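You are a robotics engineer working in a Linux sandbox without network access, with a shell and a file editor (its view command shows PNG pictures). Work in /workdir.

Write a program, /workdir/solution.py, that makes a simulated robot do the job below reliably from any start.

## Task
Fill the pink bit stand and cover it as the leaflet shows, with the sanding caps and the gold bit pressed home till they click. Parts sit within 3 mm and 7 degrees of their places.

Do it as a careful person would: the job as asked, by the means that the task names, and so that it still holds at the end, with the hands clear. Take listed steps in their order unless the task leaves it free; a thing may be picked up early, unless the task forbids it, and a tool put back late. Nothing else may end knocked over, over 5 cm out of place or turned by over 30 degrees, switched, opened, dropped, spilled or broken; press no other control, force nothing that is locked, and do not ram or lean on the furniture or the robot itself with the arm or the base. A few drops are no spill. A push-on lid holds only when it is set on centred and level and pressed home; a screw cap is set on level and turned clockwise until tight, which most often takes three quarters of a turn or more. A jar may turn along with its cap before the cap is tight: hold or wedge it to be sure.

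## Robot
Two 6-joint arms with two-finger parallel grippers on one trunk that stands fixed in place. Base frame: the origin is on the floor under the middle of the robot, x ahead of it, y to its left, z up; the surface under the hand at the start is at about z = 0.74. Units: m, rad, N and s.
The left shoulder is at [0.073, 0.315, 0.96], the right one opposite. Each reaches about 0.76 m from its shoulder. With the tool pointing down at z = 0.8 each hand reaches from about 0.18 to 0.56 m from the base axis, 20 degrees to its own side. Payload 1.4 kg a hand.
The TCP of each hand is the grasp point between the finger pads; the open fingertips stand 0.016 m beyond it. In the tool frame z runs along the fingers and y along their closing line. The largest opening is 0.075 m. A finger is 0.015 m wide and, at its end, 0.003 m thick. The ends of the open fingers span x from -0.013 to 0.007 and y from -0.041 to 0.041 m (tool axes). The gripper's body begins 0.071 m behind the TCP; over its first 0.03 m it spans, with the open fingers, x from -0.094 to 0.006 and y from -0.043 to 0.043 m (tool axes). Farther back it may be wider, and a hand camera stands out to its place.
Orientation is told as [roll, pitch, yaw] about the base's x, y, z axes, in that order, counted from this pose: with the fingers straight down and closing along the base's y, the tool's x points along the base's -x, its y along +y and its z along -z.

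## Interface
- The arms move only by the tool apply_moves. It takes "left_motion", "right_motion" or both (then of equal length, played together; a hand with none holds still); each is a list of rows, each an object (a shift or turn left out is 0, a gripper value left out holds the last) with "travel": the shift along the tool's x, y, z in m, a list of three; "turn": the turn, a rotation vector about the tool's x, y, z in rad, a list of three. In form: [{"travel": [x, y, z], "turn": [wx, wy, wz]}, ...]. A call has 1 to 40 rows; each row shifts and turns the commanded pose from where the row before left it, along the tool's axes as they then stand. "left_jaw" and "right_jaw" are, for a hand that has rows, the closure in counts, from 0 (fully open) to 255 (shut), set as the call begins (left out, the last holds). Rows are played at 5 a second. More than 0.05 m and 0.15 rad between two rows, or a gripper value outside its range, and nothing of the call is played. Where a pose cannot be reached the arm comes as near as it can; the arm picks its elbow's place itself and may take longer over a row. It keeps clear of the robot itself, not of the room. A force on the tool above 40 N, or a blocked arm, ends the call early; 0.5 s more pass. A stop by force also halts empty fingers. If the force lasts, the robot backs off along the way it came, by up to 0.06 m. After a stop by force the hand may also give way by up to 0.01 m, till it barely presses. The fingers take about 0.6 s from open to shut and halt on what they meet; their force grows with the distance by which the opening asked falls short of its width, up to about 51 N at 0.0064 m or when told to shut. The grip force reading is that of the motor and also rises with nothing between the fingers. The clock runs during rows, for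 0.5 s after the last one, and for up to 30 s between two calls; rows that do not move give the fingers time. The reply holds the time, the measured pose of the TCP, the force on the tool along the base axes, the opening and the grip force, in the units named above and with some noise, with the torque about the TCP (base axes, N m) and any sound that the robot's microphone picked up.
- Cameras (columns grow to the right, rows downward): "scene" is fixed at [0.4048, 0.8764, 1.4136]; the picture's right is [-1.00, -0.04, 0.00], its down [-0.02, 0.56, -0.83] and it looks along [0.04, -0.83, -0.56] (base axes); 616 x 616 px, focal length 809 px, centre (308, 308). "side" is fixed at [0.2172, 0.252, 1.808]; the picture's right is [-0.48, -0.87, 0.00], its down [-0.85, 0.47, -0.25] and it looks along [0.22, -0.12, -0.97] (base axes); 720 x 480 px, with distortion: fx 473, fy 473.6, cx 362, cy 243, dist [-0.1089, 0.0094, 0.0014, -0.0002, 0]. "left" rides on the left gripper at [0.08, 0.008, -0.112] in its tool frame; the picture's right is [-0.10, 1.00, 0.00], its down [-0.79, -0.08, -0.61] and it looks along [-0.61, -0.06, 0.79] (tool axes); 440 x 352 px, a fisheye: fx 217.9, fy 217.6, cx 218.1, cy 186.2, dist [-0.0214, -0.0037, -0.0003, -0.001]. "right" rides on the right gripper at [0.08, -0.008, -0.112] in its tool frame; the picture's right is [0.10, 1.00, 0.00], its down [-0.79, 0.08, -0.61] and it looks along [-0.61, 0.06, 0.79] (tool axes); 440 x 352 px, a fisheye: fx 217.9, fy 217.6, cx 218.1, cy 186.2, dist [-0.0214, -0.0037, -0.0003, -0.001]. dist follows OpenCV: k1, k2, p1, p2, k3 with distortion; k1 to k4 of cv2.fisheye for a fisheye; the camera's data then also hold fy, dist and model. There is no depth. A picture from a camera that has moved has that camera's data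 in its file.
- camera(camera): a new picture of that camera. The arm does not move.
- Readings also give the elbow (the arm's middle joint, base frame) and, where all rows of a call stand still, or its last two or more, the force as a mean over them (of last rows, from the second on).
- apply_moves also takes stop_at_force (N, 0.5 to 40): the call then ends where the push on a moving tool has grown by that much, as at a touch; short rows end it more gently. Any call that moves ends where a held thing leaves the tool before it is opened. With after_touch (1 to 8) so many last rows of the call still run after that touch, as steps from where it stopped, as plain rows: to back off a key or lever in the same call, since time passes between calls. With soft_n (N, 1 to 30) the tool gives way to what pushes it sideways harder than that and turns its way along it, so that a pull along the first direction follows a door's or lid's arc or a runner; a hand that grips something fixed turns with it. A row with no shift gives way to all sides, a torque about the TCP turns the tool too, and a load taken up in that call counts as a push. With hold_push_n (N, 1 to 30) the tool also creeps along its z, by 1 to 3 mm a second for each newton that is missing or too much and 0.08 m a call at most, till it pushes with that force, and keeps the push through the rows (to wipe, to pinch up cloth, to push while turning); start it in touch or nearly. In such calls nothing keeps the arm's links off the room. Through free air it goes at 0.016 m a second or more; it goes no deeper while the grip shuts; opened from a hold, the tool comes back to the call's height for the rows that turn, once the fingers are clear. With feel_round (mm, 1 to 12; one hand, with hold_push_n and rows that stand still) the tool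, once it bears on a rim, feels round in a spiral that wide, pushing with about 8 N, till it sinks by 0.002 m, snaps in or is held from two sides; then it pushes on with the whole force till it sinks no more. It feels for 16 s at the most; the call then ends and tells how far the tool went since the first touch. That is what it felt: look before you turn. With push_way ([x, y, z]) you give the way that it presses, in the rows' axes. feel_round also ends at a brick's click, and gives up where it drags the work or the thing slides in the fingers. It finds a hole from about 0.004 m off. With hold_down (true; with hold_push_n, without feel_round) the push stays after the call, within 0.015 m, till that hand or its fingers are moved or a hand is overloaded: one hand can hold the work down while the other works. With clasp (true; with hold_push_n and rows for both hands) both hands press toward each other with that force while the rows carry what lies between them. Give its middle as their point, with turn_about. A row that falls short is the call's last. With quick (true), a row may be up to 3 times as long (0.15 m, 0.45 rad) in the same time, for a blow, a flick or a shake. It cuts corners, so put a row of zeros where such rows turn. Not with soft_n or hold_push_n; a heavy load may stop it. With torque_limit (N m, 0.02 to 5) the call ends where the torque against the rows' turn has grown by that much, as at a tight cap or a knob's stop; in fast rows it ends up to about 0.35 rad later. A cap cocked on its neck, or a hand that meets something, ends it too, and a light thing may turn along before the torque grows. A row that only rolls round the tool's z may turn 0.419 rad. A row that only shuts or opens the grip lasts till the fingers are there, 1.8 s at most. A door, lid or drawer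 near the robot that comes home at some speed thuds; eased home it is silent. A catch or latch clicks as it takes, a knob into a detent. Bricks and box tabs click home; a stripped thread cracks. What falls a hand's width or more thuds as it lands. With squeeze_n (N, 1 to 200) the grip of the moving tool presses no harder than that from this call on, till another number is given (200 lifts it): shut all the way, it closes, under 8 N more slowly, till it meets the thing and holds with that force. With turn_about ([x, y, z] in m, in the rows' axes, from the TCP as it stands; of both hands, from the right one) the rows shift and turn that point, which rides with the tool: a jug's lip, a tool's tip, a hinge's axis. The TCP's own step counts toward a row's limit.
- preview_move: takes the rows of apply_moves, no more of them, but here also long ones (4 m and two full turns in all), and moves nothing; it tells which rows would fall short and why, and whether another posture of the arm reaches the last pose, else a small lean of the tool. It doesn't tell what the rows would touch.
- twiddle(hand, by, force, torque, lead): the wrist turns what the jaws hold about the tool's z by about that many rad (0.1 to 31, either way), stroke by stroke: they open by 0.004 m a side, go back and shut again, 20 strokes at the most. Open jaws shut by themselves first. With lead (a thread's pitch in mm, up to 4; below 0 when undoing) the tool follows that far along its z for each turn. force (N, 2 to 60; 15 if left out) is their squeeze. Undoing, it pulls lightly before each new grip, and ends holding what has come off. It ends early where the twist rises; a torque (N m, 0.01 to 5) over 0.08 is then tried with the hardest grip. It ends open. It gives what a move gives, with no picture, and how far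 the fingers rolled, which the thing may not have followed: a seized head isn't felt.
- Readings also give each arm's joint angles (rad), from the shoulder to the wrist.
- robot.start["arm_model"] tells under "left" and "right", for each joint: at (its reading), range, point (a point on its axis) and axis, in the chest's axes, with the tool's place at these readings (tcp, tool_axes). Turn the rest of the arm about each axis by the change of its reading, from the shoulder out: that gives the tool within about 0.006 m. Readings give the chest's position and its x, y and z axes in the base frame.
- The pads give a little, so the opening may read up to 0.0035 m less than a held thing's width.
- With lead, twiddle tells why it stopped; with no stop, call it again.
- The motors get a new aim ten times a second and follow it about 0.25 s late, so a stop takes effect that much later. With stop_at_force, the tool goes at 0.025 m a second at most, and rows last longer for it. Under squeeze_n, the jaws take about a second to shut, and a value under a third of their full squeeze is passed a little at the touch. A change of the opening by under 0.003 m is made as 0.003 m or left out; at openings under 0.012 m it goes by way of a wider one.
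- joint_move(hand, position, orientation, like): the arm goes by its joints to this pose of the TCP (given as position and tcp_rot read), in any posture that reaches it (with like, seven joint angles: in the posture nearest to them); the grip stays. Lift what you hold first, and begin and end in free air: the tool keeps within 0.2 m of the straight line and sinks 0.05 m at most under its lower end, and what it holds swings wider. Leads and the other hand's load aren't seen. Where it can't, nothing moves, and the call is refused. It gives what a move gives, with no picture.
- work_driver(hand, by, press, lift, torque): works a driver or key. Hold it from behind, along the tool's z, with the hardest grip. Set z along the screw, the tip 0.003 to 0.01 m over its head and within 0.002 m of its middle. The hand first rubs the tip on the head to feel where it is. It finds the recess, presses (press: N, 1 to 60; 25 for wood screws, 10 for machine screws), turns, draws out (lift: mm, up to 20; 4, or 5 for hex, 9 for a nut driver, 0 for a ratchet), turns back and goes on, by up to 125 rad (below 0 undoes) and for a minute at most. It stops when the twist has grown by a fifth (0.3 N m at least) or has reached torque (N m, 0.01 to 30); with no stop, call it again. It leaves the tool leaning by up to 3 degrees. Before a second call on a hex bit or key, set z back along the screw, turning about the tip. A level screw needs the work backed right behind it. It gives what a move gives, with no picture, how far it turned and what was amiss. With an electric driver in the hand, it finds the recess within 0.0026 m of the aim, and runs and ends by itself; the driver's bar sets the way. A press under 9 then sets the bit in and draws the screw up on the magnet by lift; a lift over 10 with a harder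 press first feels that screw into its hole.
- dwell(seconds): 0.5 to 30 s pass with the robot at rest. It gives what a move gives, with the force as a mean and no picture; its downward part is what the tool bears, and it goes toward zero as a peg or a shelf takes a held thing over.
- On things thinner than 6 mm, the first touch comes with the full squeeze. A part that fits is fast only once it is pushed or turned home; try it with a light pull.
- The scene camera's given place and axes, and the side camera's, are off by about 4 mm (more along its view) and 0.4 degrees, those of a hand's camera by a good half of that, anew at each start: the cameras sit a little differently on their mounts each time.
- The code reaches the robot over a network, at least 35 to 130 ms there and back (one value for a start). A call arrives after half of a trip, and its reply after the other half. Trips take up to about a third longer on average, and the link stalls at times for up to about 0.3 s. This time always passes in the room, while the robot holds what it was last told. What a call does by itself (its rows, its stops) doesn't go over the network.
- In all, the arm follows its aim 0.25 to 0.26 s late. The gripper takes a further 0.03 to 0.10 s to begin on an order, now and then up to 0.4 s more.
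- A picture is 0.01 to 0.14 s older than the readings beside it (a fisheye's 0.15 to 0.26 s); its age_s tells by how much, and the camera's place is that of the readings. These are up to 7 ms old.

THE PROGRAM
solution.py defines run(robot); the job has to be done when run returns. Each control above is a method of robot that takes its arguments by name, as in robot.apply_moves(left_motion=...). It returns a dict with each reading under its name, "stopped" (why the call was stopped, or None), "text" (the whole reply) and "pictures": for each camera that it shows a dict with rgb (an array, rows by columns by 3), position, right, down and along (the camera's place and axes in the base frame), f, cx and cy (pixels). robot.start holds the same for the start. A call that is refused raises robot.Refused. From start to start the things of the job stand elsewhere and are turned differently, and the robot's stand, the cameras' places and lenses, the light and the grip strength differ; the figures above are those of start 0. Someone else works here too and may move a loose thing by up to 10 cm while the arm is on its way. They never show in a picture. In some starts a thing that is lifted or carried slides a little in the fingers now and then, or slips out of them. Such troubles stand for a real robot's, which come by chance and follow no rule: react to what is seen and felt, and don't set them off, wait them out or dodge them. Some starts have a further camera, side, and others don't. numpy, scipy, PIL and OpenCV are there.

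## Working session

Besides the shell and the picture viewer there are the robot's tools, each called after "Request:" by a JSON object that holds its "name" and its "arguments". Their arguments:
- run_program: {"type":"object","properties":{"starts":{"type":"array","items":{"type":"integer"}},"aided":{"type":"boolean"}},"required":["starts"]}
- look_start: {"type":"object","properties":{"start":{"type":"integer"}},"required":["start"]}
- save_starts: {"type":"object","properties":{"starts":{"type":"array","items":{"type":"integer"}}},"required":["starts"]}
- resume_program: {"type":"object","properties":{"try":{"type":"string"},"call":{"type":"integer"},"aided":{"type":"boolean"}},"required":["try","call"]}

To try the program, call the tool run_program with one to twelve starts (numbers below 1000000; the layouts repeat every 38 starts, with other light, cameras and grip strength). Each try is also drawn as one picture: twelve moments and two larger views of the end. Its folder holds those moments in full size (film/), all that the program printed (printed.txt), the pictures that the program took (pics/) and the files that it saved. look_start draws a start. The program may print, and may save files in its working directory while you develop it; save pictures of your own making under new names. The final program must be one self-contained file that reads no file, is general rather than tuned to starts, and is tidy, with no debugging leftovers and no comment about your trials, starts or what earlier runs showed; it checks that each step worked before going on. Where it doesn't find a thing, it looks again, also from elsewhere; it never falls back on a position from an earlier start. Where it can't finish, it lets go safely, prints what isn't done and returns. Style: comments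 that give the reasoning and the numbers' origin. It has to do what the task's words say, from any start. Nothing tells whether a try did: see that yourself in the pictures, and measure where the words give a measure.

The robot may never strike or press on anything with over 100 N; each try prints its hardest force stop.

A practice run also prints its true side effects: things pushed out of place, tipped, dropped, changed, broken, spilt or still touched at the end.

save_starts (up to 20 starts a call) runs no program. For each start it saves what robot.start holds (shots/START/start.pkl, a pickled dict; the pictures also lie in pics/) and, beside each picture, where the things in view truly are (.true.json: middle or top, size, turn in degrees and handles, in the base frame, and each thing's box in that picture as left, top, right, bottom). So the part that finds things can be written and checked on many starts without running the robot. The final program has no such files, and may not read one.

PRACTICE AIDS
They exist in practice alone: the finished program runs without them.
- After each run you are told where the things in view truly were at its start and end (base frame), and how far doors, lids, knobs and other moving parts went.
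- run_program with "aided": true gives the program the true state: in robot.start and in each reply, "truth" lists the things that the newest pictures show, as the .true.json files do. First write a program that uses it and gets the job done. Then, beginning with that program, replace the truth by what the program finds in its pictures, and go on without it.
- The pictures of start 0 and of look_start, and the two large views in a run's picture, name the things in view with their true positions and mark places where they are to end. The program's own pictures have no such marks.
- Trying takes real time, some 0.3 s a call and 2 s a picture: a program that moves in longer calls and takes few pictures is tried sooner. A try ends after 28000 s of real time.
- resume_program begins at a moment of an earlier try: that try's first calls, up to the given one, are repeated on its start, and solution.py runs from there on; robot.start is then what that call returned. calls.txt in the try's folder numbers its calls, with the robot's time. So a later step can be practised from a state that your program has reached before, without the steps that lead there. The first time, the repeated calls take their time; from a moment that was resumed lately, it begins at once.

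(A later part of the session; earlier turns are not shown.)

Request:
{"name": "run_program", "arguments": {"starts": [12,2,3,5,10,13,14,16,17,23,28,35], "aided": true}}

```text
start 12: the program ran to its end; ended at 4201 s after 1567 calls; force stops 2, the hardest at 51 N; side effects: none; picture: runs/044_start12/film.png
truly, at the start (base frame, m): bit stand middle [0.474, 0.08, 0.765], turned 180.0 degrees; orange polisher middle [0.592, 0.215, 0.746], turned -74.0 degrees; blue polisher middle [0.633, 0.279, 0.746], turned 156.0 degrees; green polisher middle [0.499, 0.232, 0.766], turned -149.0 degrees; yellow polisher middle [0.54, 0.306, 0.767], turned -90.0 degrees; pink polisher middle [0.615, 0.244, 0.747], turned 103.0 degrees; white polisher middle [0.508, 0.338, 0.767], turned -90.0 degrees; small mandrel middle [0.572, 0.274, 0.765], turned -90.0 degrees; medium mandrel middle [0.513, 0.393, 0.746], turned -103.0 degrees; large mandrel middle [0.635, 0.321, 0.748], turned 17.0 degrees; purple brush bit middle [0.54, 0.274, 0.767], turned 68.0 degrees; red felt bit middle [0.508, 0.274, 0.766], turned -90.0 degrees; drill handpiece middle [0.637, -0.099, 0.799], turned -81.0 degrees; clear dust cover middle [0.515, -0.161, 0.783], turned 47.0 degrees; small sanding cap middle [0.472, 0.25, 0.753], turned -90.0 degrees; medium sanding cap middle [0.472, 0.33, 0.755], turned -90.0 degrees
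truly, at the end (base frame, m): bit stand middle [0.473, 0.079, 0.765], turned 180.0 degrees; orange polisher middle [0.268, -0.178, 0.746], turned 105.0 degrees; blue polisher middle [0.542, 0.062, 0.77], turned 165.0 degrees; green polisher middle [0.512, 0.062, 0.767], turned -33.0 degrees; yellow polisher middle [0.482, 0.062, 0.767], turned -24.0 degrees; pink polisher middle [0.452, 0.063, 0.77], turned -20.0 degrees; white polisher middle [0.423, 0.063, 0.767], turned 48.0 degrees; small mandrel middle [0.551, 0.29, 0.765], turned -26.0 degrees; medium mandrel middle [0.513, 0.393, 0.746], turned -103.0 degrees; large mandrel middle [0.635, 0.321, 0.748], turned 17.0 degrees; purple brush bit middle [0.528, 0.268, 0.767], turned -26.0 degrees; red felt bit middle [0.504, 0.247, 0.767], turned 18.0 degrees; drill handpiece middle [0.638, -0.099, 0.799], turned -81.0 degrees; clear dust cover middle [0.524, -0.17, 0.783], turned 42.0 degrees; small sanding cap middle [0.403, 0.249, 0.745], turned 132.0 degrees; medium sanding cap middle [0.479, 0.37, 0.747], turned 176.0 degrees
ht hand
Setback: no clear way for the right hand
Setback: no clear way for the right hand
Setback: no clear way for the right hand
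Setback: no clear way for the right hand
Setback: no clear way for the right hand
Setback: no clear way for the right hand
Setback: no clear way for the right hand
Setback: no clear way for the right hand
Setback: no clear way for the right hand
Setback: no clear way for the right hand
Setback: no clear way for the right hand
Setback: no clear way for the right hand
Setback: no clear way for the right hand
Setback: no clear way for the right hand
Setback: no clear way for the right hand
Setback: no clear way for the right hand
Setback: no clear way for the right hand
Setback: no clear way for the right hand
Setback: no clear way for the right hand
Setback: no clear way for the right hand
Setback: no clear way for the right hand
Setback: no clear way for the right hand
Setback: no clear way for the right hand
Setback: no clear way for the right hand
Setback: no clear way for the right hand
Setback: no clear way for the right hand
Setback: no clear way for the right hand
Setback: no clear way for the right hand
Setback: no clear way for the right hand
Setback: no clear way for the right hand
Setback: the left arm stopped: stopped in row 2 (left hand): the force on the tool passed its limit at 40 N (the readings are from after the stop); the commanded pose is now the measured one
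Setback: the green has to be taken anew
Setback: the left arm stopped: stopped in row 9 (left hand): the held thing left the tool; the commanded pose is now the measured one
Setback: the green has to be taken anew
Setback: how the orange is held is not to be seen
Setback: how the orange is held is not to be seen
Setback: how the orange is held is not to be seen
Setback: how the orange is held is not to be seen
Setback: how the orange is held is not to be seen
Setback: how the orange is held is not to be seen
Setback: how the orange is held is not to be seen
Setback: how the orange is held is not to be seen
Setback: the fingers do not get round the pink
Setback: the pink cannot be put in as it is held
Setback: the fingers did not close on the pink
Setback: the fingers did not close on the pink
Setback: the right arm stopped: stopped in row 2 (right hand): the force on the tool passed its limit at 51 N (the readings are from after the stop); the commanded pose is now the measured one
Setback: the pink is not in its place
t 4196 cpu 150 calls 1567 views 505

start 2: the program ran to its end; ended at 2124 s after 1335 calls; force stops 0; side effects: none; picture: runs/044_start2/film.png
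truly, at the start (base frame, m): bit stand middle [0.461, -0.027, 0.765], turned -139.0 degrees; orange polisher middle [0.56, 0.188, 0.747], turned 136.0 degrees; blue polisher middle [0.522, 0.238, 0.769], turned -90.0 degrees; green polisher middle [0.494, 0.178, 0.768], turned 108.0 degrees; yellow polisher middle [0.49, 0.206, 0.767], turned -90.0 degrees; pink polisher middle [0.522, 0.142, 0.769], turned -90.0 degrees; white polisher middle [0.458, 0.238, 0.767], turned -90.0 degrees; small mandrel middle [0.522, 0.174, 0.765], turned -90.0 degrees; medium mandrel middle [0.426, 0.262, 0.754], turned 81.0 degrees; large mandrel middle [0.591, 0.167, 0.748], turned -137.0 degrees; purple brush bit middle [0.522, 0.206, 0.767], turned -90.0 degrees; red felt bit middle [0.562, 0.227, 0.746], turned 175.0 degrees; drill handpiece middle [0.579, -0.226, 0.799], turned -87.0 degrees; clear dust cover middle [0.431, -0.345, 0.782], turned 61.0 degrees; small sanding cap middle [0.422, 0.15, 0.753], turned -90.0 degrees; medium sanding cap middle [0.617, 0.186, 0.746], turned 58.0 degrees
truly, at the end (base frame, m): bit stand middle [0.461, -0.027, 0.765], turned -139.0 degrees; orange polisher middle [0.546, 0.026, 0.767], turned 48.0 degrees; blue polisher middle [0.524, 0.007, 0.77], turned 177.0 degrees; green polisher middle [0.502, -0.013, 0.767], turned 48.0 degrees; yellow polisher middle [0.478, -0.033, 0.767], turned -112.0 degrees; pink polisher middle [0.456, -0.052, 0.77], turned -116.0 degrees; white polisher middle [0.433, -0.072, 0.767], turned -160.0 degrees; small mandrel middle [0.515, 0.04, 0.766], turned -126.0 degrees; medium mandrel middle [0.493, 0.021, 0.768], turned 125.0 degrees; large mandrel middle [0.47, 0.001, 0.77], turned 35.0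 degrees; purple brush bit middle [0.447, -0.018, 0.767], turned -116.0 degrees; red felt bit middle [0.424, -0.038, 0.767], turned 90.0 degrees; drill handpiece middle [0.383, -0.095, 0.803], turned -66.0 degrees; clear dust cover middle [0.479, -0.012, 0.787], turned 41.0 degrees; small sanding cap middle [0.516, 0.041, 0.782], turned 160.0 degrees; medium sanding cap middle [0.493, 0.021, 0.784], turned 157.0 degrees
Setback: how the small cap is held is not to be seen
Setback: the medium cap cannot be put in as it is held
All is in its place.
t 2124 cpu 102 calls 1335 views 305

start 3: the program ran to its end; ended at 4161 s after 1979 calls; force stops 1, the hardest at 40 N; side effects: none; picture: runs/044_start3/film.png
truly, at the start (base frame, m): bit stand middle [0.462, -0.069, 0.765], turned 18.0 degrees; orange polisher middle [0.468, 0.25, 0.766], turned 67.0 degrees; blue polisher middle [0.522, 0.238, 0.769], turned -90.0 degrees; green polisher middle [0.458, 0.142, 0.767], turned -90.0 degrees; yellow polisher middle [0.537, 0.114, 0.746], turned -94.0 degrees; pink polisher middle [0.522, 0.142, 0.769], turned -90.0 degrees; white polisher middle [0.546, 0.217, 0.752], turned 170.0 degrees; small mandrel middle [0.522, 0.174, 0.765], turned -90.0 degrees; medium mandrel middle [0.458, 0.206, 0.767], turned -90.0 degrees; large mandrel middle [0.378, 0.11, 0.748], turned 22.0 degrees; purple brush bit middle [0.449, 0.305, 0.746], turned -98.0 degrees; red felt bit middle [0.458, 0.174, 0.766], turned -90.0 degrees; drill handpiece middle [0.581, -0.23, 0.799], turned -86.0 degrees; clear dust cover middle [0.452, -0.259, 0.783], turned -151.0 degrees; small sanding cap middle [0.546, 0.176, 0.751], turned 45.0 degrees; medium sanding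 cap middle [0.422, 0.23, 0.755], turned -90.0 degrees
truly, at the end (base frame, m): bit stand middle [0.462, -0.069, 0.765], turned 18.0 degrees; orange polisher middle [0.458, 0.079, 0.761], turned -139.0 degrees; blue polisher middle [0.392, -0.075, 0.77], turned -129.0 degrees; green polisher middle [0.419, -0.066, 0.767], turned 52.0 degrees; yellow polisher middle [0.448, -0.057, 0.767], turned -166.0 degrees; pink polisher middle [0.476, -0.047, 0.77], turned -67.0 degrees; white polisher middle [0.506, -0.038, 0.767], turned -126.0 degrees; small mandrel middle [0.387, -0.111, 0.766], turned -126.0 degrees; medium mandrel middle [0.415, -0.102, 0.767], turned -124.0 degrees; large mandrel middle [0.444, -0.091, 0.77], turned -133.0 degrees; purple brush bit middle [0.472, -0.083, 0.768], turned 64.0 degrees; red felt bit middle [0.5, -0.073, 0.767], turned -104.0 degrees; drill handpiece middle [0.56, -0.037, 0.803], turned -71.0 degrees; clear dust cover middle [0.439, -0.076, 0.787], turned -161.0 degrees; small sanding cap middle [0.386, -0.11, 0.782], turned 94.0 degrees; medium sanding cap middle [0.415, -0.102, 0.785], turned -125.0 degrees
Setback: the left arm stopped: stopped in row 23 (left hand): the held thing left the tool; the commanded pose is now the measured one
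Setback: the orange has to be taken anew
Setback: the left arm stopped: stopped in row 3 (left hand): the held thing left the tool; the commanded pose is now the measured one
Setback: it slipped out of the fingers
Setback: how the orange is held is not to be seen
Setback: the right arm stopped: out of reach
Setback: the orange is not to be found
Setback: the orange is not to be found
Setback: the orange is not to be found
Setback: the orange is not to be found
Setback: the orange is not to be found
Setback: the orange is not to be found
Setback: the left arm stopped: stopped in row 1 (left hand): the force on the tool passed its limit at 40 N (the readings are from after the stop); the commanded pose is now the measured one
Setback: the small cap cannot be put in as it is held
Not done: orange
t 4160 cpu 269 calls 1979 views 687

start 5: the program ran to its end; ended at 2149 s after 1209 calls; force stops 0; side effects: none; picture: runs/044_start5/film.png
truly, at the start (base frame, m): bit stand middle [0.48, -0.067, 0.765], turned 172.0 degrees; orange polisher middle [0.436, 0.275, 0.746], turned -111.0 degrees; blue polisher middle [0.449, 0.117, 0.746], turned 63.0 degrees; green polisher middle [0.557, 0.134, 0.752], turned -159.0 degrees; yellow polisher middle [0.557, 0.177, 0.747], turned 60.0 degrees; pink polisher middle [0.522, 0.142, 0.769], turned -90.0 degrees; white polisher middle [0.458, 0.238, 0.767], turned -90.0 degrees; small mandrel middle [0.522, 0.174, 0.765], turned -90.0 degrees; medium mandrel middle [0.458, 0.206, 0.767], turned -90.0 degrees; large mandrel middle [0.578, 0.249, 0.748], turned -177.0 degrees; purple brush bit middle [0.499, 0.197, 0.767], turned 27.0 degrees; red felt bit middle [0.405, 0.129, 0.747], turned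 -38.0 degrees; drill handpiece middle [0.569, -0.23, 0.799], turned -76.0 degrees; clear dust cover middle [0.464, -0.332, 0.782], turned 96.0 degrees; small sanding cap middle [0.479, 0.114, 0.745], turned -118.0 degrees; medium sanding cap middle [0.422, 0.23, 0.755], turned -90.0 degrees
truly, at the end (base frame, m): bit stand middle [0.48, -0.068, 0.765], turned 172.0 degrees; orange polisher middle [0.576, -0.098, 0.767], turned 34.0 degrees; blue polisher middle [0.546, -0.093, 0.769], turned 116.0 degrees; green polisher middle [0.517, -0.089, 0.767], turned 66.0 degrees; yellow polisher middle [0.487, -0.085, 0.767], turned 28.0 degrees; pink polisher middle [0.457, -0.08, 0.769], turned -93.0 degrees; white polisher middle [0.427, -0.076, 0.767], turned -74.0 degrees; medium mandrel middle [0.536, -0.059, 0.767], turned -138.0 degrees; large mandrel middle [0.506, -0.055, 0.77], turned -140.0 degrees; purple brush bit middle [0.476, -0.051, 0.768], turned 143.0 degrees; red felt bit middle [0.447, -0.046, 0.766], turned 91.0 degrees; drill handpiece middle [0.377, -0.053, 0.803], turned -10.0 degrees; clear dust cover middle [0.503, -0.071, 0.787], turned 172.0 degrees; small sanding cap middle [0.567, -0.065, 0.782], turned 30.0 degrees; medium sanding cap middle [0.536, -0.059, 0.785], turned -131.0 degrees; large sanding cap middle [0.506, -0.055, 0.786], turned 157.0 degrees
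Setback: the large cap cannot be put in as it is held
All is in its place.
t 2149 cpu 104 calls 1209 views 300

start 10: the program ran to its end; ended at 2089 s after 1157 calls; force stops 0; side effects: none; picture: runs/044_start10/film.png
truly, at the start (base frame, m): bit stand middle [0.455, 0.009, 0.765], turned -90.0 degrees; orange polisher middle [0.415, 0.145, 0.756], turned -1.0 degrees; blue polisher middle [0.522, 0.288, 0.77], turned -90.0 degrees; green polisher middle [0.458, 0.192, 0.767], turned -90.0 degrees; yellow polisher middle [0.531, 0.338, 0.746], turned -130.0 degrees; pink polisher middle [0.522, 0.175, 0.768], turned 139.0 degrees; white polisher middle [0.458, 0.288, 0.767], turned -90.0 degrees; small mandrel middle [0.522, 0.224, 0.765], turned -90.0 degrees; medium mandrel middle [0.563, 0.17, 0.746], turned 114.0 degrees; large mandrel middle [0.417, 0.193, 0.754], turned 136.0 degrees; purple brush bit middle [0.494, 0.284, 0.767], turned -63.0 degrees; red felt bit middle [0.458, 0.224, 0.766], turned -90.0 degrees; drill handpiece middle [0.575, -0.185, 0.799], turned -90.0 degrees; clear dust cover middle [0.493, -0.245, 0.783], turned -90.0 degrees; small sanding cap middle [0.547, 0.222, 0.751], turned 89.0 degrees; medium sanding cap middle [0.376, 0.286, 0.747], turned 40.0 degrees
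truly, at the end (base frame, m): bit stand middle [0.455, 0.009, 0.765], turned -90.0 degrees; orange polisher middle [0.471, 0.109, 0.767], turned -125.0 degrees; blue polisher middle [0.472, 0.079, 0.77], turned -124.0 degrees; green polisher middle [0.471, 0.049, 0.767], turned -105.0 degrees; yellow polisher middle [0.471, 0.019, 0.767], turned -53.0 degrees; pink polisher middle [0.471, -0.011, 0.769], turned 65.0 degrees; white polisher middle [0.471, -0.041, 0.767], turned -113.0 degrees; small mandrel middle [0.439, 0.093, 0.766], turned -111.0 degrees; medium mandrel middle [0.439, 0.064, 0.767], turned 2.0 degrees; large mandrel middle [0.438, 0.033, 0.77], turned -17.0 degrees; purple brush bit middle [0.439, 0.004, 0.768], turned 69.0 degrees; red felt bit middle [0.439, -0.026, 0.766], turned 93.0 degrees; drill handpiece middle [0.455, -0.094, 0.803], turned -105.0 degrees; clear dust cover middle [0.454, 0.033, 0.787], turned -90.0 degrees; small sanding cap middle [0.438, 0.093, 0.782], turned 96.0 degrees; medium sanding cap middle [0.439, 0.064, 0.784], turned -60.0 degrees
Setback: the large mandrel is no longer where it was
All is in its place.
t 2088 cpu 107 calls 1157 views 291

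start 13: the program ran to its end; ended at 2138 s after 1247 calls; force stops 0; side effects: none; picture: runs/044_start13/film.png
truly, at the start (base frame, m): bit stand middle [0.466, -0.059, 0.765], turned 154.0 degrees; orange polisher middle [0.573, 0.118, 0.746], turned 77.0 degrees; blue polisher middle [0.502, 0.301, 0.746], turned -4.0 degrees; green polisher middle [0.431, 0.146, 0.752], turned -170.0 degrees; yellow polisher middle [0.582, 0.248, 0.746], turned -176.0 degrees; pink polisher middle [0.522, 0.142, 0.769], turned -90.0 degrees; white polisher middle [0.458, 0.238, 0.767], turned -90.0 degrees; small mandrel middle [0.522, 0.174, 0.765], turned -90.0 degrees; medium mandrel middle [0.586, 0.209, 0.746], turned 165.0 degrees; large mandrel middle [0.409, 0.264, 0.753], turned -2.0 degrees; purple brush bit middle [0.493, 0.222, 0.768], turned 30.0 degrees; red felt bit middle [0.553, 0.176, 0.752], turned 7.0 degrees; drill handpiece middle [0.571, -0.218, 0.799], turned -86.0 degrees; clear dust cover middle [0.442, -0.32, 0.781], turned -53.0 degrees; small sanding cap middle [0.501, 0.115, 0.745], turned -145.0 degrees; medium sanding cap middle [0.422, 0.23, 0.755], turned -90.0 degrees
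truly, at the end (base frame, m): bit stand middle [0.466, -0.059, 0.765], turned 154.0 degrees; orange polisher middle [0.549, -0.117, 0.767], turned 48.0 degrees; blue polisher middle [0.521, -0.104, 0.769], turned 17.0 degrees; green polisher middle [0.495, -0.091, 0.767], turned 49.0 degrees; yellow polisher middle [0.468, -0.078, 0.767], turned 68.0 degrees; pink polisher middle [0.441, -0.065, 0.769], turned -94.0 degrees; white polisher middle [0.414, -0.051, 0.767], turned -146.0 degrees; small mandrel middle [0.55, -0.083, 0.766], turned -48.0 degrees; medium mandrel middle [0.523, -0.07, 0.767], turned -140.0 degrees; purple brush bit middle [0.468, -0.043, 0.768], turned 5.0 degrees; red felt bit middle [0.442, -0.029, 0.767], turned 1.0 degrees; drill handpiece middle [0.374, -0.013, 0.803], turned -43.0 degrees; clear dust cover middle [0.488, -0.07, 0.787], turned -26.0 degrees; small sanding cap middle [0.55, -0.084, 0.782], turned 43.0 degrees; medium sanding cap middle [0.523, -0.071, 0.784], turned -140.0 degrees; large sanding cap middle [0.496, -0.057, 0.786], turned 85.0 degrees
Setback: the yellow cannot be put in as it is held
All is in its place.
t 2138 cpu 99 calls 1247 views 294

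start 14: the program ran to its end; ended at 3140 s after 1785 calls; force stops 1, the hardest at 40 N; side effects: none; picture: runs/044_start14/film.png
truly, at the start (base frame, m): bit stand middle [0.485, -0.003, 0.765], turned -10.0 degrees; orange polisher middle [0.621, 0.25, 0.745], turned 148.0 degrees; blue polisher middle [0.507, 0.159, 0.746], turned -77.0 degrees; green polisher middle [0.616, 0.208, 0.746], turned 178.0 degrees; yellow polisher middle [0.435, 0.137, 0.746], turned 80.0 degrees; pink polisher middle [0.614, 0.292, 0.746], turned 137.0 degrees; white polisher middle [0.538, 0.259, 0.767], turned -163.0 degrees; small mandrel middle [0.572, 0.224, 0.765], turned -90.0 degrees; medium mandrel middle [0.508, 0.256, 0.767], turned -90.0 degrees; large mandrel middle [0.571, 0.172, 0.764], turned -107.0 degrees; purple brush bit middle [0.458, 0.309, 0.747], turned -136.0 degrees; red felt bit middle [0.5, 0.359, 0.746], turned -77.0 degrees; drill handpiece middle [0.623, -0.19, 0.799], turned -87.0 degrees; clear dust cover middle [0.544, -0.254, 0.783], turned -87.0 degrees; small sanding cap middle [0.485, 0.238, 0.751], turned 2.0 degrees; medium sanding cap middle [0.472, 0.28, 0.755], turned -90.0 degrees
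truly, at the end (base frame, m): bit stand middle [0.485, -0.003, 0.765], turned -10.0 degrees; orange polisher middle [0.389, 0.03, 0.767], turned 151.0 degrees; blue polisher middle [0.419, 0.026, 0.769], turned 103.0 degrees; green polisher middle [0.449, 0.019, 0.767], turned 55.0 degrees; yellow polisher middle [0.478, 0.014, 0.767], turned 173.0 degrees; pink polisher middle [0.508, 0.009, 0.77], turned 65.0 degrees; white polisher middle [0.537, 0.003, 0.767], turned -46.0 degrees; small mandrel middle [0.399, -0.004, 0.765], turned -123.0 degrees; medium mandrel middle [0.429, -0.009, 0.767], turned -119.0 degrees; large mandrel middle [0.458, -0.015, 0.77], turned 63.0 degrees; purple brush bit middle [0.487, -0.02, 0.767], turned 27.0 degrees; red felt bit middle [0.517, -0.026, 0.766], turned 35.0 degrees; drill handpiece middle [0.586, -0.022, 0.803], turned -84.0 degrees; clear dust cover middle [0.461, 0.001, 0.787], turned -10.0 degrees; small sanding cap middle [0.4, -0.003, 0.782], turned -153.0 degrees; medium sanding cap middle [0.43, -0.008, 0.784], turned -138.0 degrees
Setback: the fingers did not close on the orange
Setback: the left arm stopped: stopped in row 1 (left hand): the force on the tool passed its limit at 40 N (the readings are from after the stop); the commanded pose is now the measured one
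Setback: the fingers did not close on the orange
Setback: the green is no longer where it was
Setback: the fingers did not close on the small cap
Setback: the small cap is no longer where it was
Setback: the fingers did not close on the small cap
Setback: the fingers did not close on the small cap
Setback: the fingers did not close on the small cap
Setback: the small cap did not go in
Setback: how the gold is held is not to be seen
All is in its place.
t 3140 cpu 143 calls 1785 views 403

start 16: the program ran to its end; ended at 2194 s after 1429 calls; force stops 0; side effects: none; picture: runs/044_start16/film.png
truly, at the start (base frame, m): bit stand middle [0.488, -0.044, 0.765], turned 170.0 degrees; orange polisher middle [0.583, 0.184, 0.746], turned 8.0 degrees; blue polisher middle [0.585, 0.15, 0.746], turned -13.0 degrees; green polisher middle [0.415, 0.167, 0.752], turned 131.0 degrees; yellow polisher middle [0.49, 0.206, 0.767], turned -90.0 degrees; pink polisher middle [0.537, 0.116, 0.746], turned 91.0 degrees; white polisher middle [0.458, 0.238, 0.767], turned -90.0 degrees; small mandrel middle [0.522, 0.174, 0.765], turned -90.0 degrees; medium mandrel middle [0.412, 0.204, 0.752], turned -176.0 degrees; large mandrel middle [0.49, 0.238, 0.77], turned -90.0 degrees; purple brush bit middle [0.522, 0.206, 0.767], turned -90.0 degrees; red felt bit middle [0.555, 0.208, 0.747], turned 122.0 degrees; drill handpiece middle [0.575, -0.235, 0.799], turned -90.0 degrees; clear dust cover middle [0.43, -0.306, 0.782], turned -117.0 degrees; small sanding cap middle [0.442, 0.107, 0.745], turned -51.0 degrees; medium sanding cap middle [0.377, 0.114, 0.747], turned -122.0 degrees
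truly, at the end (base frame, m): bit stand middle [0.488, -0.043, 0.765], turned 171.0 degrees; orange polisher middle [0.584, -0.075, 0.767], turned -54.0 degrees; blue polisher middle [0.553, -0.07, 0.77], turned 126.0 degrees; green polisher middle [0.524, -0.065, 0.767], turned 63.0 degrees; yellow polisher middle [0.494, -0.061, 0.767], turned -39.0 degrees; pink polisher middle [0.465, -0.056, 0.769], turned -4.0 degrees; white polisher middle [0.436, -0.051, 0.767], turned -147.0 degrees; medium mandrel middle [0.544, -0.036, 0.767], turned -35.0 degrees; large mandrel middle [0.515, -0.031, 0.77], turned -122.0 degrees; purple brush bit middle [0.485, -0.027, 0.767], turned -119.0 degrees; red felt bit middle [0.455, -0.022, 0.767], turned 136.0 degrees; drill handpiece middle [0.385, -0.027, 0.803], turned -60.0 degrees; clear dust cover middle [0.512, -0.047, 0.787], turned -9.0 degrees; small sanding cap middle [0.575, -0.043, 0.782], turned -83.0 degrees; medium sanding cap middle [0.544, -0.036, 0.784], turned 53.0 degrees; large sanding cap middle [0.516, -0.03, 0.786], turned 36.0 degrees
Setback: the orange cannot be put in as it is held
All is in its place.
t 2194 cpu 87 calls 1429 views 266

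start 17: the program ran to its end; ended at 2137 s after 1420 calls; force stops 0; side effects: none; picture: runs/044_start17/film.png
truly, at the start (base frame, m): bit stand middle [0.472, -0.006, 0.765], turned 143.0 degrees; orange polisher middle [0.609, 0.229, 0.747], turned 34.0 degrees; blue polisher middle [0.612, 0.186, 0.747], turned 43.0 degrees; green polisher middle [0.545, 0.168, 0.746], turned 86.0 degrees; yellow polisher middle [0.6, 0.271, 0.752], turned 158.0 degrees; pink polisher middle [0.446, 0.188, 0.746], turned -43.0 degrees; white polisher middle [0.465, 0.31, 0.752], turned -49.0 degrees; small mandrel middle [0.572, 0.224, 0.765], turned -90.0 degrees; medium mandrel middle [0.508, 0.256, 0.767], turned -90.0 degrees; large mandrel middle [0.616, 0.304, 0.753], turned -71.0 degrees; purple brush bit middle [0.572, 0.256, 0.767], turned -90.0 degrees; red felt bit middle [0.508, 0.224, 0.766], turned -90.0 degrees; drill handpiece middle [0.625, -0.185, 0.799], turned -90.0 degrees; clear dust cover middle [0.469, -0.265, 0.782], turned -25.0 degrees; small sanding cap middle [0.472, 0.2, 0.753], turned -90.0 degrees; medium sanding cap middle [0.475, 0.174, 0.752], turned 130.0 degrees
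truly, at the end (base frame, m): bit stand middle [0.472, -0.006, 0.765], turned 143.0 degrees; orange polisher middle [0.542, -0.079, 0.767], turned 49.0 degrees; blue polisher middle [0.517, -0.061, 0.77], turned 118.0 degrees; green polisher middle [0.494, -0.043, 0.767], turned 58.0 degrees; yellow polisher middle [0.47, -0.025, 0.767], turned 97.0 degrees; pink polisher middle [0.446, -0.006, 0.769], turned 68.0 degrees; white polisher middle [0.422, 0.011, 0.767], turned -55.0 degrees; small mandrel middle [0.549, -0.044, 0.766], turned -148.0 degrees; medium mandrel middle [0.525, -0.026, 0.767], turned -55.0 degrees; large mandrel middle [0.501, -0.008, 0.77], turned 49.0 degrees; purple brush bit middle [0.477, 0.011, 0.768], turned -123.0 degrees; red felt bit middle [0.453, 0.028, 0.766], turned -123.0 degrees; drill handpiece middle [0.389, 0.056, 0.803], turned -71.0 degrees; clear dust cover middle [0.491, -0.021, 0.787], turned -36.0 degrees; small sanding cap middle [0.55, -0.045, 0.782], turned 140.0 degrees; medium sanding cap middle [0.525, -0.026, 0.785], turned -175.0 degrees
Setback: the small cap cannot be put in as it is held
Setback: the medium cap cannot be put in as it is held
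All is in its place.
t 2137 cpu 101 calls 1420 views 292

start 23: the program ran to its end; ended at 3691 s after 1770 calls; force stops 0; side effects: none; picture: runs/044_start23/film.png
truly, at the start (base frame, m): bit stand middle [0.499, -0.08, 0.765], turned -9.0 degrees; orange polisher middle [0.49, 0.174, 0.767], turned -90.0 degrees; blue polisher middle [0.582, 0.182, 0.746], turned 86.0 degrees; green polisher middle [0.341, 0.28, 0.746], turned 101.0 degrees; yellow polisher middle [0.55, 0.031, 0.746], turned -71.0 degrees; pink polisher middle [0.447, 0.267, 0.746], turned 110.0 degrees; white polisher middle [0.458, 0.238, 0.767], turned -90.0 degrees; small mandrel middle [0.522, 0.174, 0.765], turned -90.0 degrees; medium mandrel middle [0.558, 0.221, 0.747], turned 70.0 degrees; large mandrel middle [0.527, 0.263, 0.766], turned 172.0 degrees; purple brush bit middle [0.568, 0.147, 0.746], turned 0.0 degrees; red felt bit middle [0.458, 0.174, 0.766], turned -90.0 degrees; drill handpiece middle [0.58, -0.228, 0.799], turned -85.0 degrees; clear dust cover middle [0.491, -0.324, 0.783], turned -76.0 degrees; small sanding cap middle [0.422, 0.15, 0.753], turned -90.0 degrees; medium sanding cap middle [0.388, 0.2, 0.746], turned 148.0 degrees
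truly, at the end (base frame, m): bit stand middle [0.499, -0.08, 0.765], turned -9.0 degrees; orange polisher middle [0.403, -0.048, 0.767], turned -144.0 degrees; blue polisher middle [0.433, -0.053, 0.769], turned 103.0 degrees; green polisher middle [0.463, -0.058, 0.767], turned 24.0 degrees; yellow polisher middle [0.493, -0.063, 0.767], turned 167.0 degrees; pink polisher middle [0.522, -0.068, 0.769], turned -4.0 degrees; white polisher middle [0.552, -0.072, 0.767], turned -90.0 degrees; small mandrel middle [0.413, -0.082, 0.765], turned -124.0 degrees; medium mandrel middle [0.443, -0.088, 0.768], turned 14.0 degrees; large mandrel middle [0.523, 0.26, 0.764], turned 166.0 degrees; purple brush bit middle [0.503, -0.097, 0.768], turned 176.0 degrees; red felt bit middle [0.532, -0.102, 0.766], turned -116.0 degrees; drill handpiece middle [0.601, -0.097, 0.803], turned -50.0 degrees; clear dust cover middle [0.476, -0.076, 0.787], turned -9.0 degrees; small sanding cap middle [0.413, -0.082, 0.782], turned -162.0 degrees; medium sanding cap middle [0.444, -0.089, 0.784], turned 22.0 degrees
Setback: the fingers did not close on the large mandrel
Setback: no way to take the large mandrel
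Setback: the large mandrel is no longer where it was
Setback: the large mandrel is not to be found
Setback: the fingers did not close on the large mandrel
Setback: the fingers did not close on the large mandrel
Setback: the large mandrel is no longer where it was
Setback: the large mandrel is no longer where it was
Setback: the large mandrel is not to be found
Not done: large mandrel, large cap
t 3691 cpu 351 calls 1770 views 641

start 28: the program ran to its end; ended at 2431 s after 1239 calls; force stops 0; side effects: none; picture: runs/044_start28/film.png
truly, at the start (base frame, m): bit stand middle [0.423, -0.037, 0.765], turned 147.0 degrees; orange polisher middle [0.448, 0.263, 0.746], turned 88.0 degrees; blue polisher middle [0.474, 0.239, 0.77], turned 117.0 degrees; green polisher middle [0.399, 0.235, 0.747], turned -98.0 degrees; yellow polisher middle [0.442, 0.198, 0.767], turned 119.0 degrees; pink polisher middle [0.464, 0.158, 0.77], turned 18.0 degrees; white polisher middle [0.449, 0.116, 0.746], turned 61.0 degrees; small mandrel middle [0.522, 0.174, 0.765], turned -90.0 degrees; medium mandrel middle [0.406, 0.116, 0.746], turned 39.0 degrees; large mandrel middle [0.598, 0.115, 0.748], turned -174.0 degrees; purple brush bit middle [0.413, 0.265, 0.752], turned 16.0 degrees; red felt bit middle [0.546, 0.18, 0.752], turned 0.0 degrees; drill handpiece middle [0.582, -0.228, 0.799], turned -89.0 degrees; clear dust cover middle [0.436, -0.311, 0.782], turned -163.0 degrees; small sanding cap middle [0.422, 0.15, 0.753], turned -90.0 degrees; medium sanding cap middle [0.426, 0.229, 0.755], turned -91.0 degrees
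truly, at the end (base frame, m): bit stand middle [0.423, -0.037, 0.765], turned 147.0 degrees; orange polisher middle [0.497, -0.105, 0.767], turned 9.0 degrees; blue polisher middle [0.473, -0.088, 0.77], turned 106.0 degrees; green polisher middle [0.447, -0.072, 0.767], turned -172.0 degrees; yellow polisher middle [0.423, -0.056, 0.767], turned 2.0 degrees; pink polisher middle [0.397, -0.039, 0.769], turned 2.0 degrees; white polisher middle [0.372, -0.023, 0.767], turned 144.0 degrees; small mandrel middle [0.503, -0.07, 0.766], turned -89.0 degrees; medium mandrel middle [0.478, -0.054, 0.768], turned 102.0 degrees; large mandrel middle [0.452, -0.037, 0.77], turned 10.0 degrees; purple brush bit middle [0.428, -0.021, 0.768], turned 80.0 degrees; red felt bit middle [0.403, -0.004, 0.767], turned 114.0 degrees; drill handpiece middle [0.337, 0.019, 0.803], turned -42.0 degrees; clear dust cover middle [0.444, -0.051, 0.787], turned 147.0 degrees; small sanding cap middle [0.504, -0.07, 0.782], turned -149.0 degrees; medium sanding cap middle [0.479, -0.054, 0.784], turned -119.0 degrees
Setback: the purple cannot be put in as it is held
Setback: the right arm stopped: stopped in row 7 (right hand): the held thing left the tool; the commanded pose is now the measured one
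All is in its place.
t 2431 cpu 123 calls 1239 views 327

start 35: the program ran to its end; ended at 2796 s after 1477 calls; force stops 2, the hardest at 40 N; side effects: none; picture: runs/044_start35/film.png
truly, at the start (base frame, m): bit stand middle [0.476, 0.063, 0.765], turned -91.0 degrees; orange polisher middle [0.557, 0.292, 0.747], turned 116.0 degrees; blue polisher middle [0.513, 0.348, 0.769], turned 23.0 degrees; green polisher middle [0.578, 0.253, 0.746], turned 165.0 degrees; yellow polisher middle [0.551, 0.229, 0.748], turned 1.0 degrees; pink polisher middle [0.522, 0.242, 0.769], turned -90.0 degrees; white polisher middle [0.458, 0.338, 0.767], turned -90.0 degrees; small mandrel middle [0.522, 0.274, 0.765], turned -90.0 degrees; medium mandrel middle [0.458, 0.306, 0.767], turned -90.0 degrees; large mandrel middle [0.412, 0.367, 0.748], turned -93.0 degrees; purple brush bit middle [0.465, 0.364, 0.746], turned 93.0 degrees; red felt bit middle [0.458, 0.274, 0.766], turned -90.0 degrees; drill handpiece middle [0.579, -0.139, 0.799], turned -87.0 degrees; clear dust cover middle [0.468, -0.228, 0.783], turned -54.0 degrees; small sanding cap middle [0.566, 0.353, 0.745], turned 15.0 degrees; medium sanding cap middle [0.421, 0.299, 0.752], turned 80.0 degrees
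truly, at the end (base frame, m): bit stand middle [0.476, 0.063, 0.765], turned -91.0 degrees; orange polisher middle [0.494, 0.162, 0.767], turned 94.0 degrees; blue polisher middle [0.493, 0.132, 0.769], turned 51.0 degrees; green polisher middle [0.493, 0.102, 0.767], turned 173.0 degrees; yellow polisher middle [0.492, 0.072, 0.767], turned 61.0 degrees; pink polisher middle [0.491, 0.041, 0.769], turned 113.0 degrees; white polisher middle [0.491, 0.012, 0.767], turned 179.0 degrees; small mandrel middle [0.461, 0.147, 0.766], turned -67.0 degrees; medium mandrel middle [0.461, 0.117, 0.768], turned -75.0 degrees; large mandrel middle [0.46, 0.088, 0.77], turned 147.0 degrees; purple brush bit middle [0.46, 0.058, 0.767], turned 74.0 degrees; red felt bit middle [0.46, 0.027, 0.767], turned 72.0 degrees; drill handpiece middle [0.474, -0.041, 0.803], turned -105.0 degrees; clear dust cover middle [0.477, 0.087, 0.787], turned -91.0 degrees; small sanding cap middle [0.461, 0.146, 0.782], turned 40.0 degrees; medium sanding cap middle [0.462, 0.117, 0.784], turned -33.0 degrees
Setback: no clear way for the right hand
Setback: no clear way for the right hand
Setback: no clear way for the right hand
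Setback: no clear way for the right hand
Setback: no clear way for the right hand
Setback: no clear way for the right hand
Setback: no clear way for the right hand
Setback: no clear way for the right hand
Setback: no clear way for the right hand
Setback: no clear way for the right hand
Setback: no clear way for the right hand
Setback: no clear way for the right hand
Setback: no clear way for the right hand
Setback: no clear way for the right hand
Setback: no clear way for the right hand
Setback: no clear way for the right hand
Setback: no clear way for the right hand
Setback: no clear way for the right hand
Setback: the left arm stopped: stopped in row 9 (left hand): the held thing left the tool; the commanded pose is now the measured one
Setback: the blue has to be taken anew
Setback: a move was refused: row 1 steps farther than a row can; nothing moved
Setback: the blue is no longer where it was
Setback: the right arm stopped: stopped in row 4 (right hand): the force on the tool passed its limit at 40 N (the readings are from after the stop); the commanded pose is now the measured one
Setback: the left arm stopped: stopped in row 7 (left hand): the held thing left the tool; the commanded pose is now the measured one
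Setback: the blue has to be taken anew
Setback: the left arm stopped: stopped in row 12 (left hand): the held thing left the tool; the commanded pose is now the measured one
Setback: the right arm stopped: stopped in row 1 (right hand): the force on the tool passed its limit at 40 N (the readings are from after the stop); the commanded pose is now the measured one
Setback: the right arm stopped: stopped in row 20 (right hand): the arm was blocked; the commanded pose is now the measured one
Setback: the right arm stopped: stopped in row 4 (right hand): the arm was blocked; the commanded pose is now the measured one
Setback: the large cap cannot be put in as it is held
Setback: the left arm stopped: stopped in row 21 (left hand): the held thing left the tool; the commanded pose is now the measured one
Setback: the cover does not sit
All is in its place.
t 2796 cpu 187 calls 1477 views 394
```

```bash
cd /workdir && ls && wc -l src/*.py && cat brief.sh && cat build.py && ls runs | tail -20
```

```text
__pycache__
big1.py
big2.py
big3.py
big4.py
body1.py
body2.py
body3.py
brief.sh
build.py
cache_fit1.pkl
cache_fit10.pkl
cache_fit14.pkl
cache_fit18.pkl
cache_fit2.pkl
cache_fit23.pkl
cache_fit25.pkl
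cache_fit3.pkl
cache_fit31.pkl
cache_fit37.pkl
cache_fit4.pkl
cache_fit5.pkl
cache_fit6.pkl
cache_fit8.pkl
cache_pk1.pkl
cache_pk2.pkl
cache_pk3.pkl
cache_pk4.pkl
cal1.py
cal10.py
cal2.py
cal3.py
cal4.py
cal5.py
cal6.py
cal7.py
cal8.py
cal9.py
cal_0.pkl
cal_38.pkl
cal_76.pkl
cal_all.pkl
cal_arm.pkl
cal_f.pkl
col1.py
coll_list.pkl
coll_list.py
colors0.py
common.py
cov1.py
cov2.py
crop.py
cv1.py
cv2m.py
cv3.py
cv4.py
cv5.py
d3.sh
det1.py
det2.py
det3.py
dev.py
dev2.py
devkit.py
devrig.py
dv.py
dv2.py
dv3.py
ed.py
exp_a.py
exp_b.py
exp_c.py
exp_common.py
exp_d.py
exp_e.py
exp_f.py
exp_g.py
feas.py
fing.py
fing2.py
fing3.py
fing4.py
ga1.py
ga2.py
ga3.py
ga4.py
ga5.py
ga6.py
ga7.py
geo1.py
geo2.py
gv.py
h_plan_grid.bak
hard1.py
ho1.py
hp1.py
hp2.py
hp3.py
kin.py
lf1.py
lv.py
mont.py
mos.py
mos2.py
o1.txt
o2.txt
off.py
ov1.py
own_left.pkl
own_right.pkl
pics
pin1.py
pin2.py
plan1.py
plan2.py
prev.pkl
prof.py
rd1.py
reach1.py
reach2.py
rep1.py
rep2.py
rp.py
runs
se1.pkl
se1.py
se2.py
se3.pkl
se3.py
se4.py
shots
show.sh
smoke.py
solution.py
src
start0
stat1.py
stat2.py
stuck1.py
sv.py
t_phys.py
t_pin.py
t_way.py
tscene.py
view
views_left.pkl
   260 src/a_base.py
   164 src/b_arm.py
   312 src/c_marks.py
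   185 src/d_track.py
   100 src/e_room.py
   233 src/f_rig.py
   329 src/g_parts.py
   235 src/h_plan.py
   109 src/i_gauge.py
   319 src/j_scene.py
   604 src/k_job.py
  2850 total
#!/bin/bash
# brief.sh RUN : one line per attempt
awk '/^=====/{if(l)print l; l=$0; sub(/===== /,"",l); next} /^take/{l=l" | take "$2" "($3~/left|right/?substr($3,1,1)" r"$5" s"$7:substr($4,1,1)" r"$6" s"$8)} /^lay/{l=l" lay"} /^pin/{l=l" pin"$2} /^draw/{n++; d=$7} /^  gauge|^!!!!!|^lay/{if(n)l=l" draw"n":"d; n=0} /^poke/{l=l" p"} /^again/{l=l" AGAIN"} /^seat/{l=l" seat"} /snap|click/{l=l" CLICK"} /left the tool/{if($0~/<</)l=l" SLIP"} /^!!!!!/{s=$0; sub(/!!!!! SETBACK (the )?/,"",s); l=l" !"substr(s,1,44)} END{print l}' /workdir/runs/$1/log.txt
import sys,glob,re
mode=sys.argv[1]; text=''
for f in sorted(glob.glob('/workdir/src/[a-z]_*.py')):
    t=open(f).read(); t=re.sub(r'^from [a-z]_\w+ import \*\n','',t,flags=re.M); text+=t
text=re.sub(r'\n{4,}','\n\n\n',text)
if mode=='final':
    text=''.join(l for l in text.splitlines(True) if '#DEV' not in l); assert 'DEV' not in text
else:
    text+='''

import sys; sys.path.insert(0,'/workdir')
import devkit,traceback,time
DEV=devkit.Dev(globals())
_run=run
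def run(robot):
    t0=time.process_time()
    try: _run(DEV.wrap(robot))
    except SystemExit: pass
    except Exception: DEV.log(traceback.format_exc()); print(traceback.format_exc()[-200:])
    print('t',round(DEV.job.rig.reply['time_s']),'cpu',round(time.process_time()-t0),'calls',DEV.spy.n,'views',DEV.k)
'''+''.join(a+'\n' for a in sys.argv[2:])
open('/workdir/solution.py','w').write(text); compile(text,'s','exec'); print(len(text.splitlines()),'lines')
041_start0
041_start12
041_start15
041_start21
041_start7
041_start8
042_start12
043_start15
044_start10
044_start12
044_start13
044_start14
044_start16
044_start17
044_start2
044_start23
044_start28
044_start3
044_start35
044_start5
```

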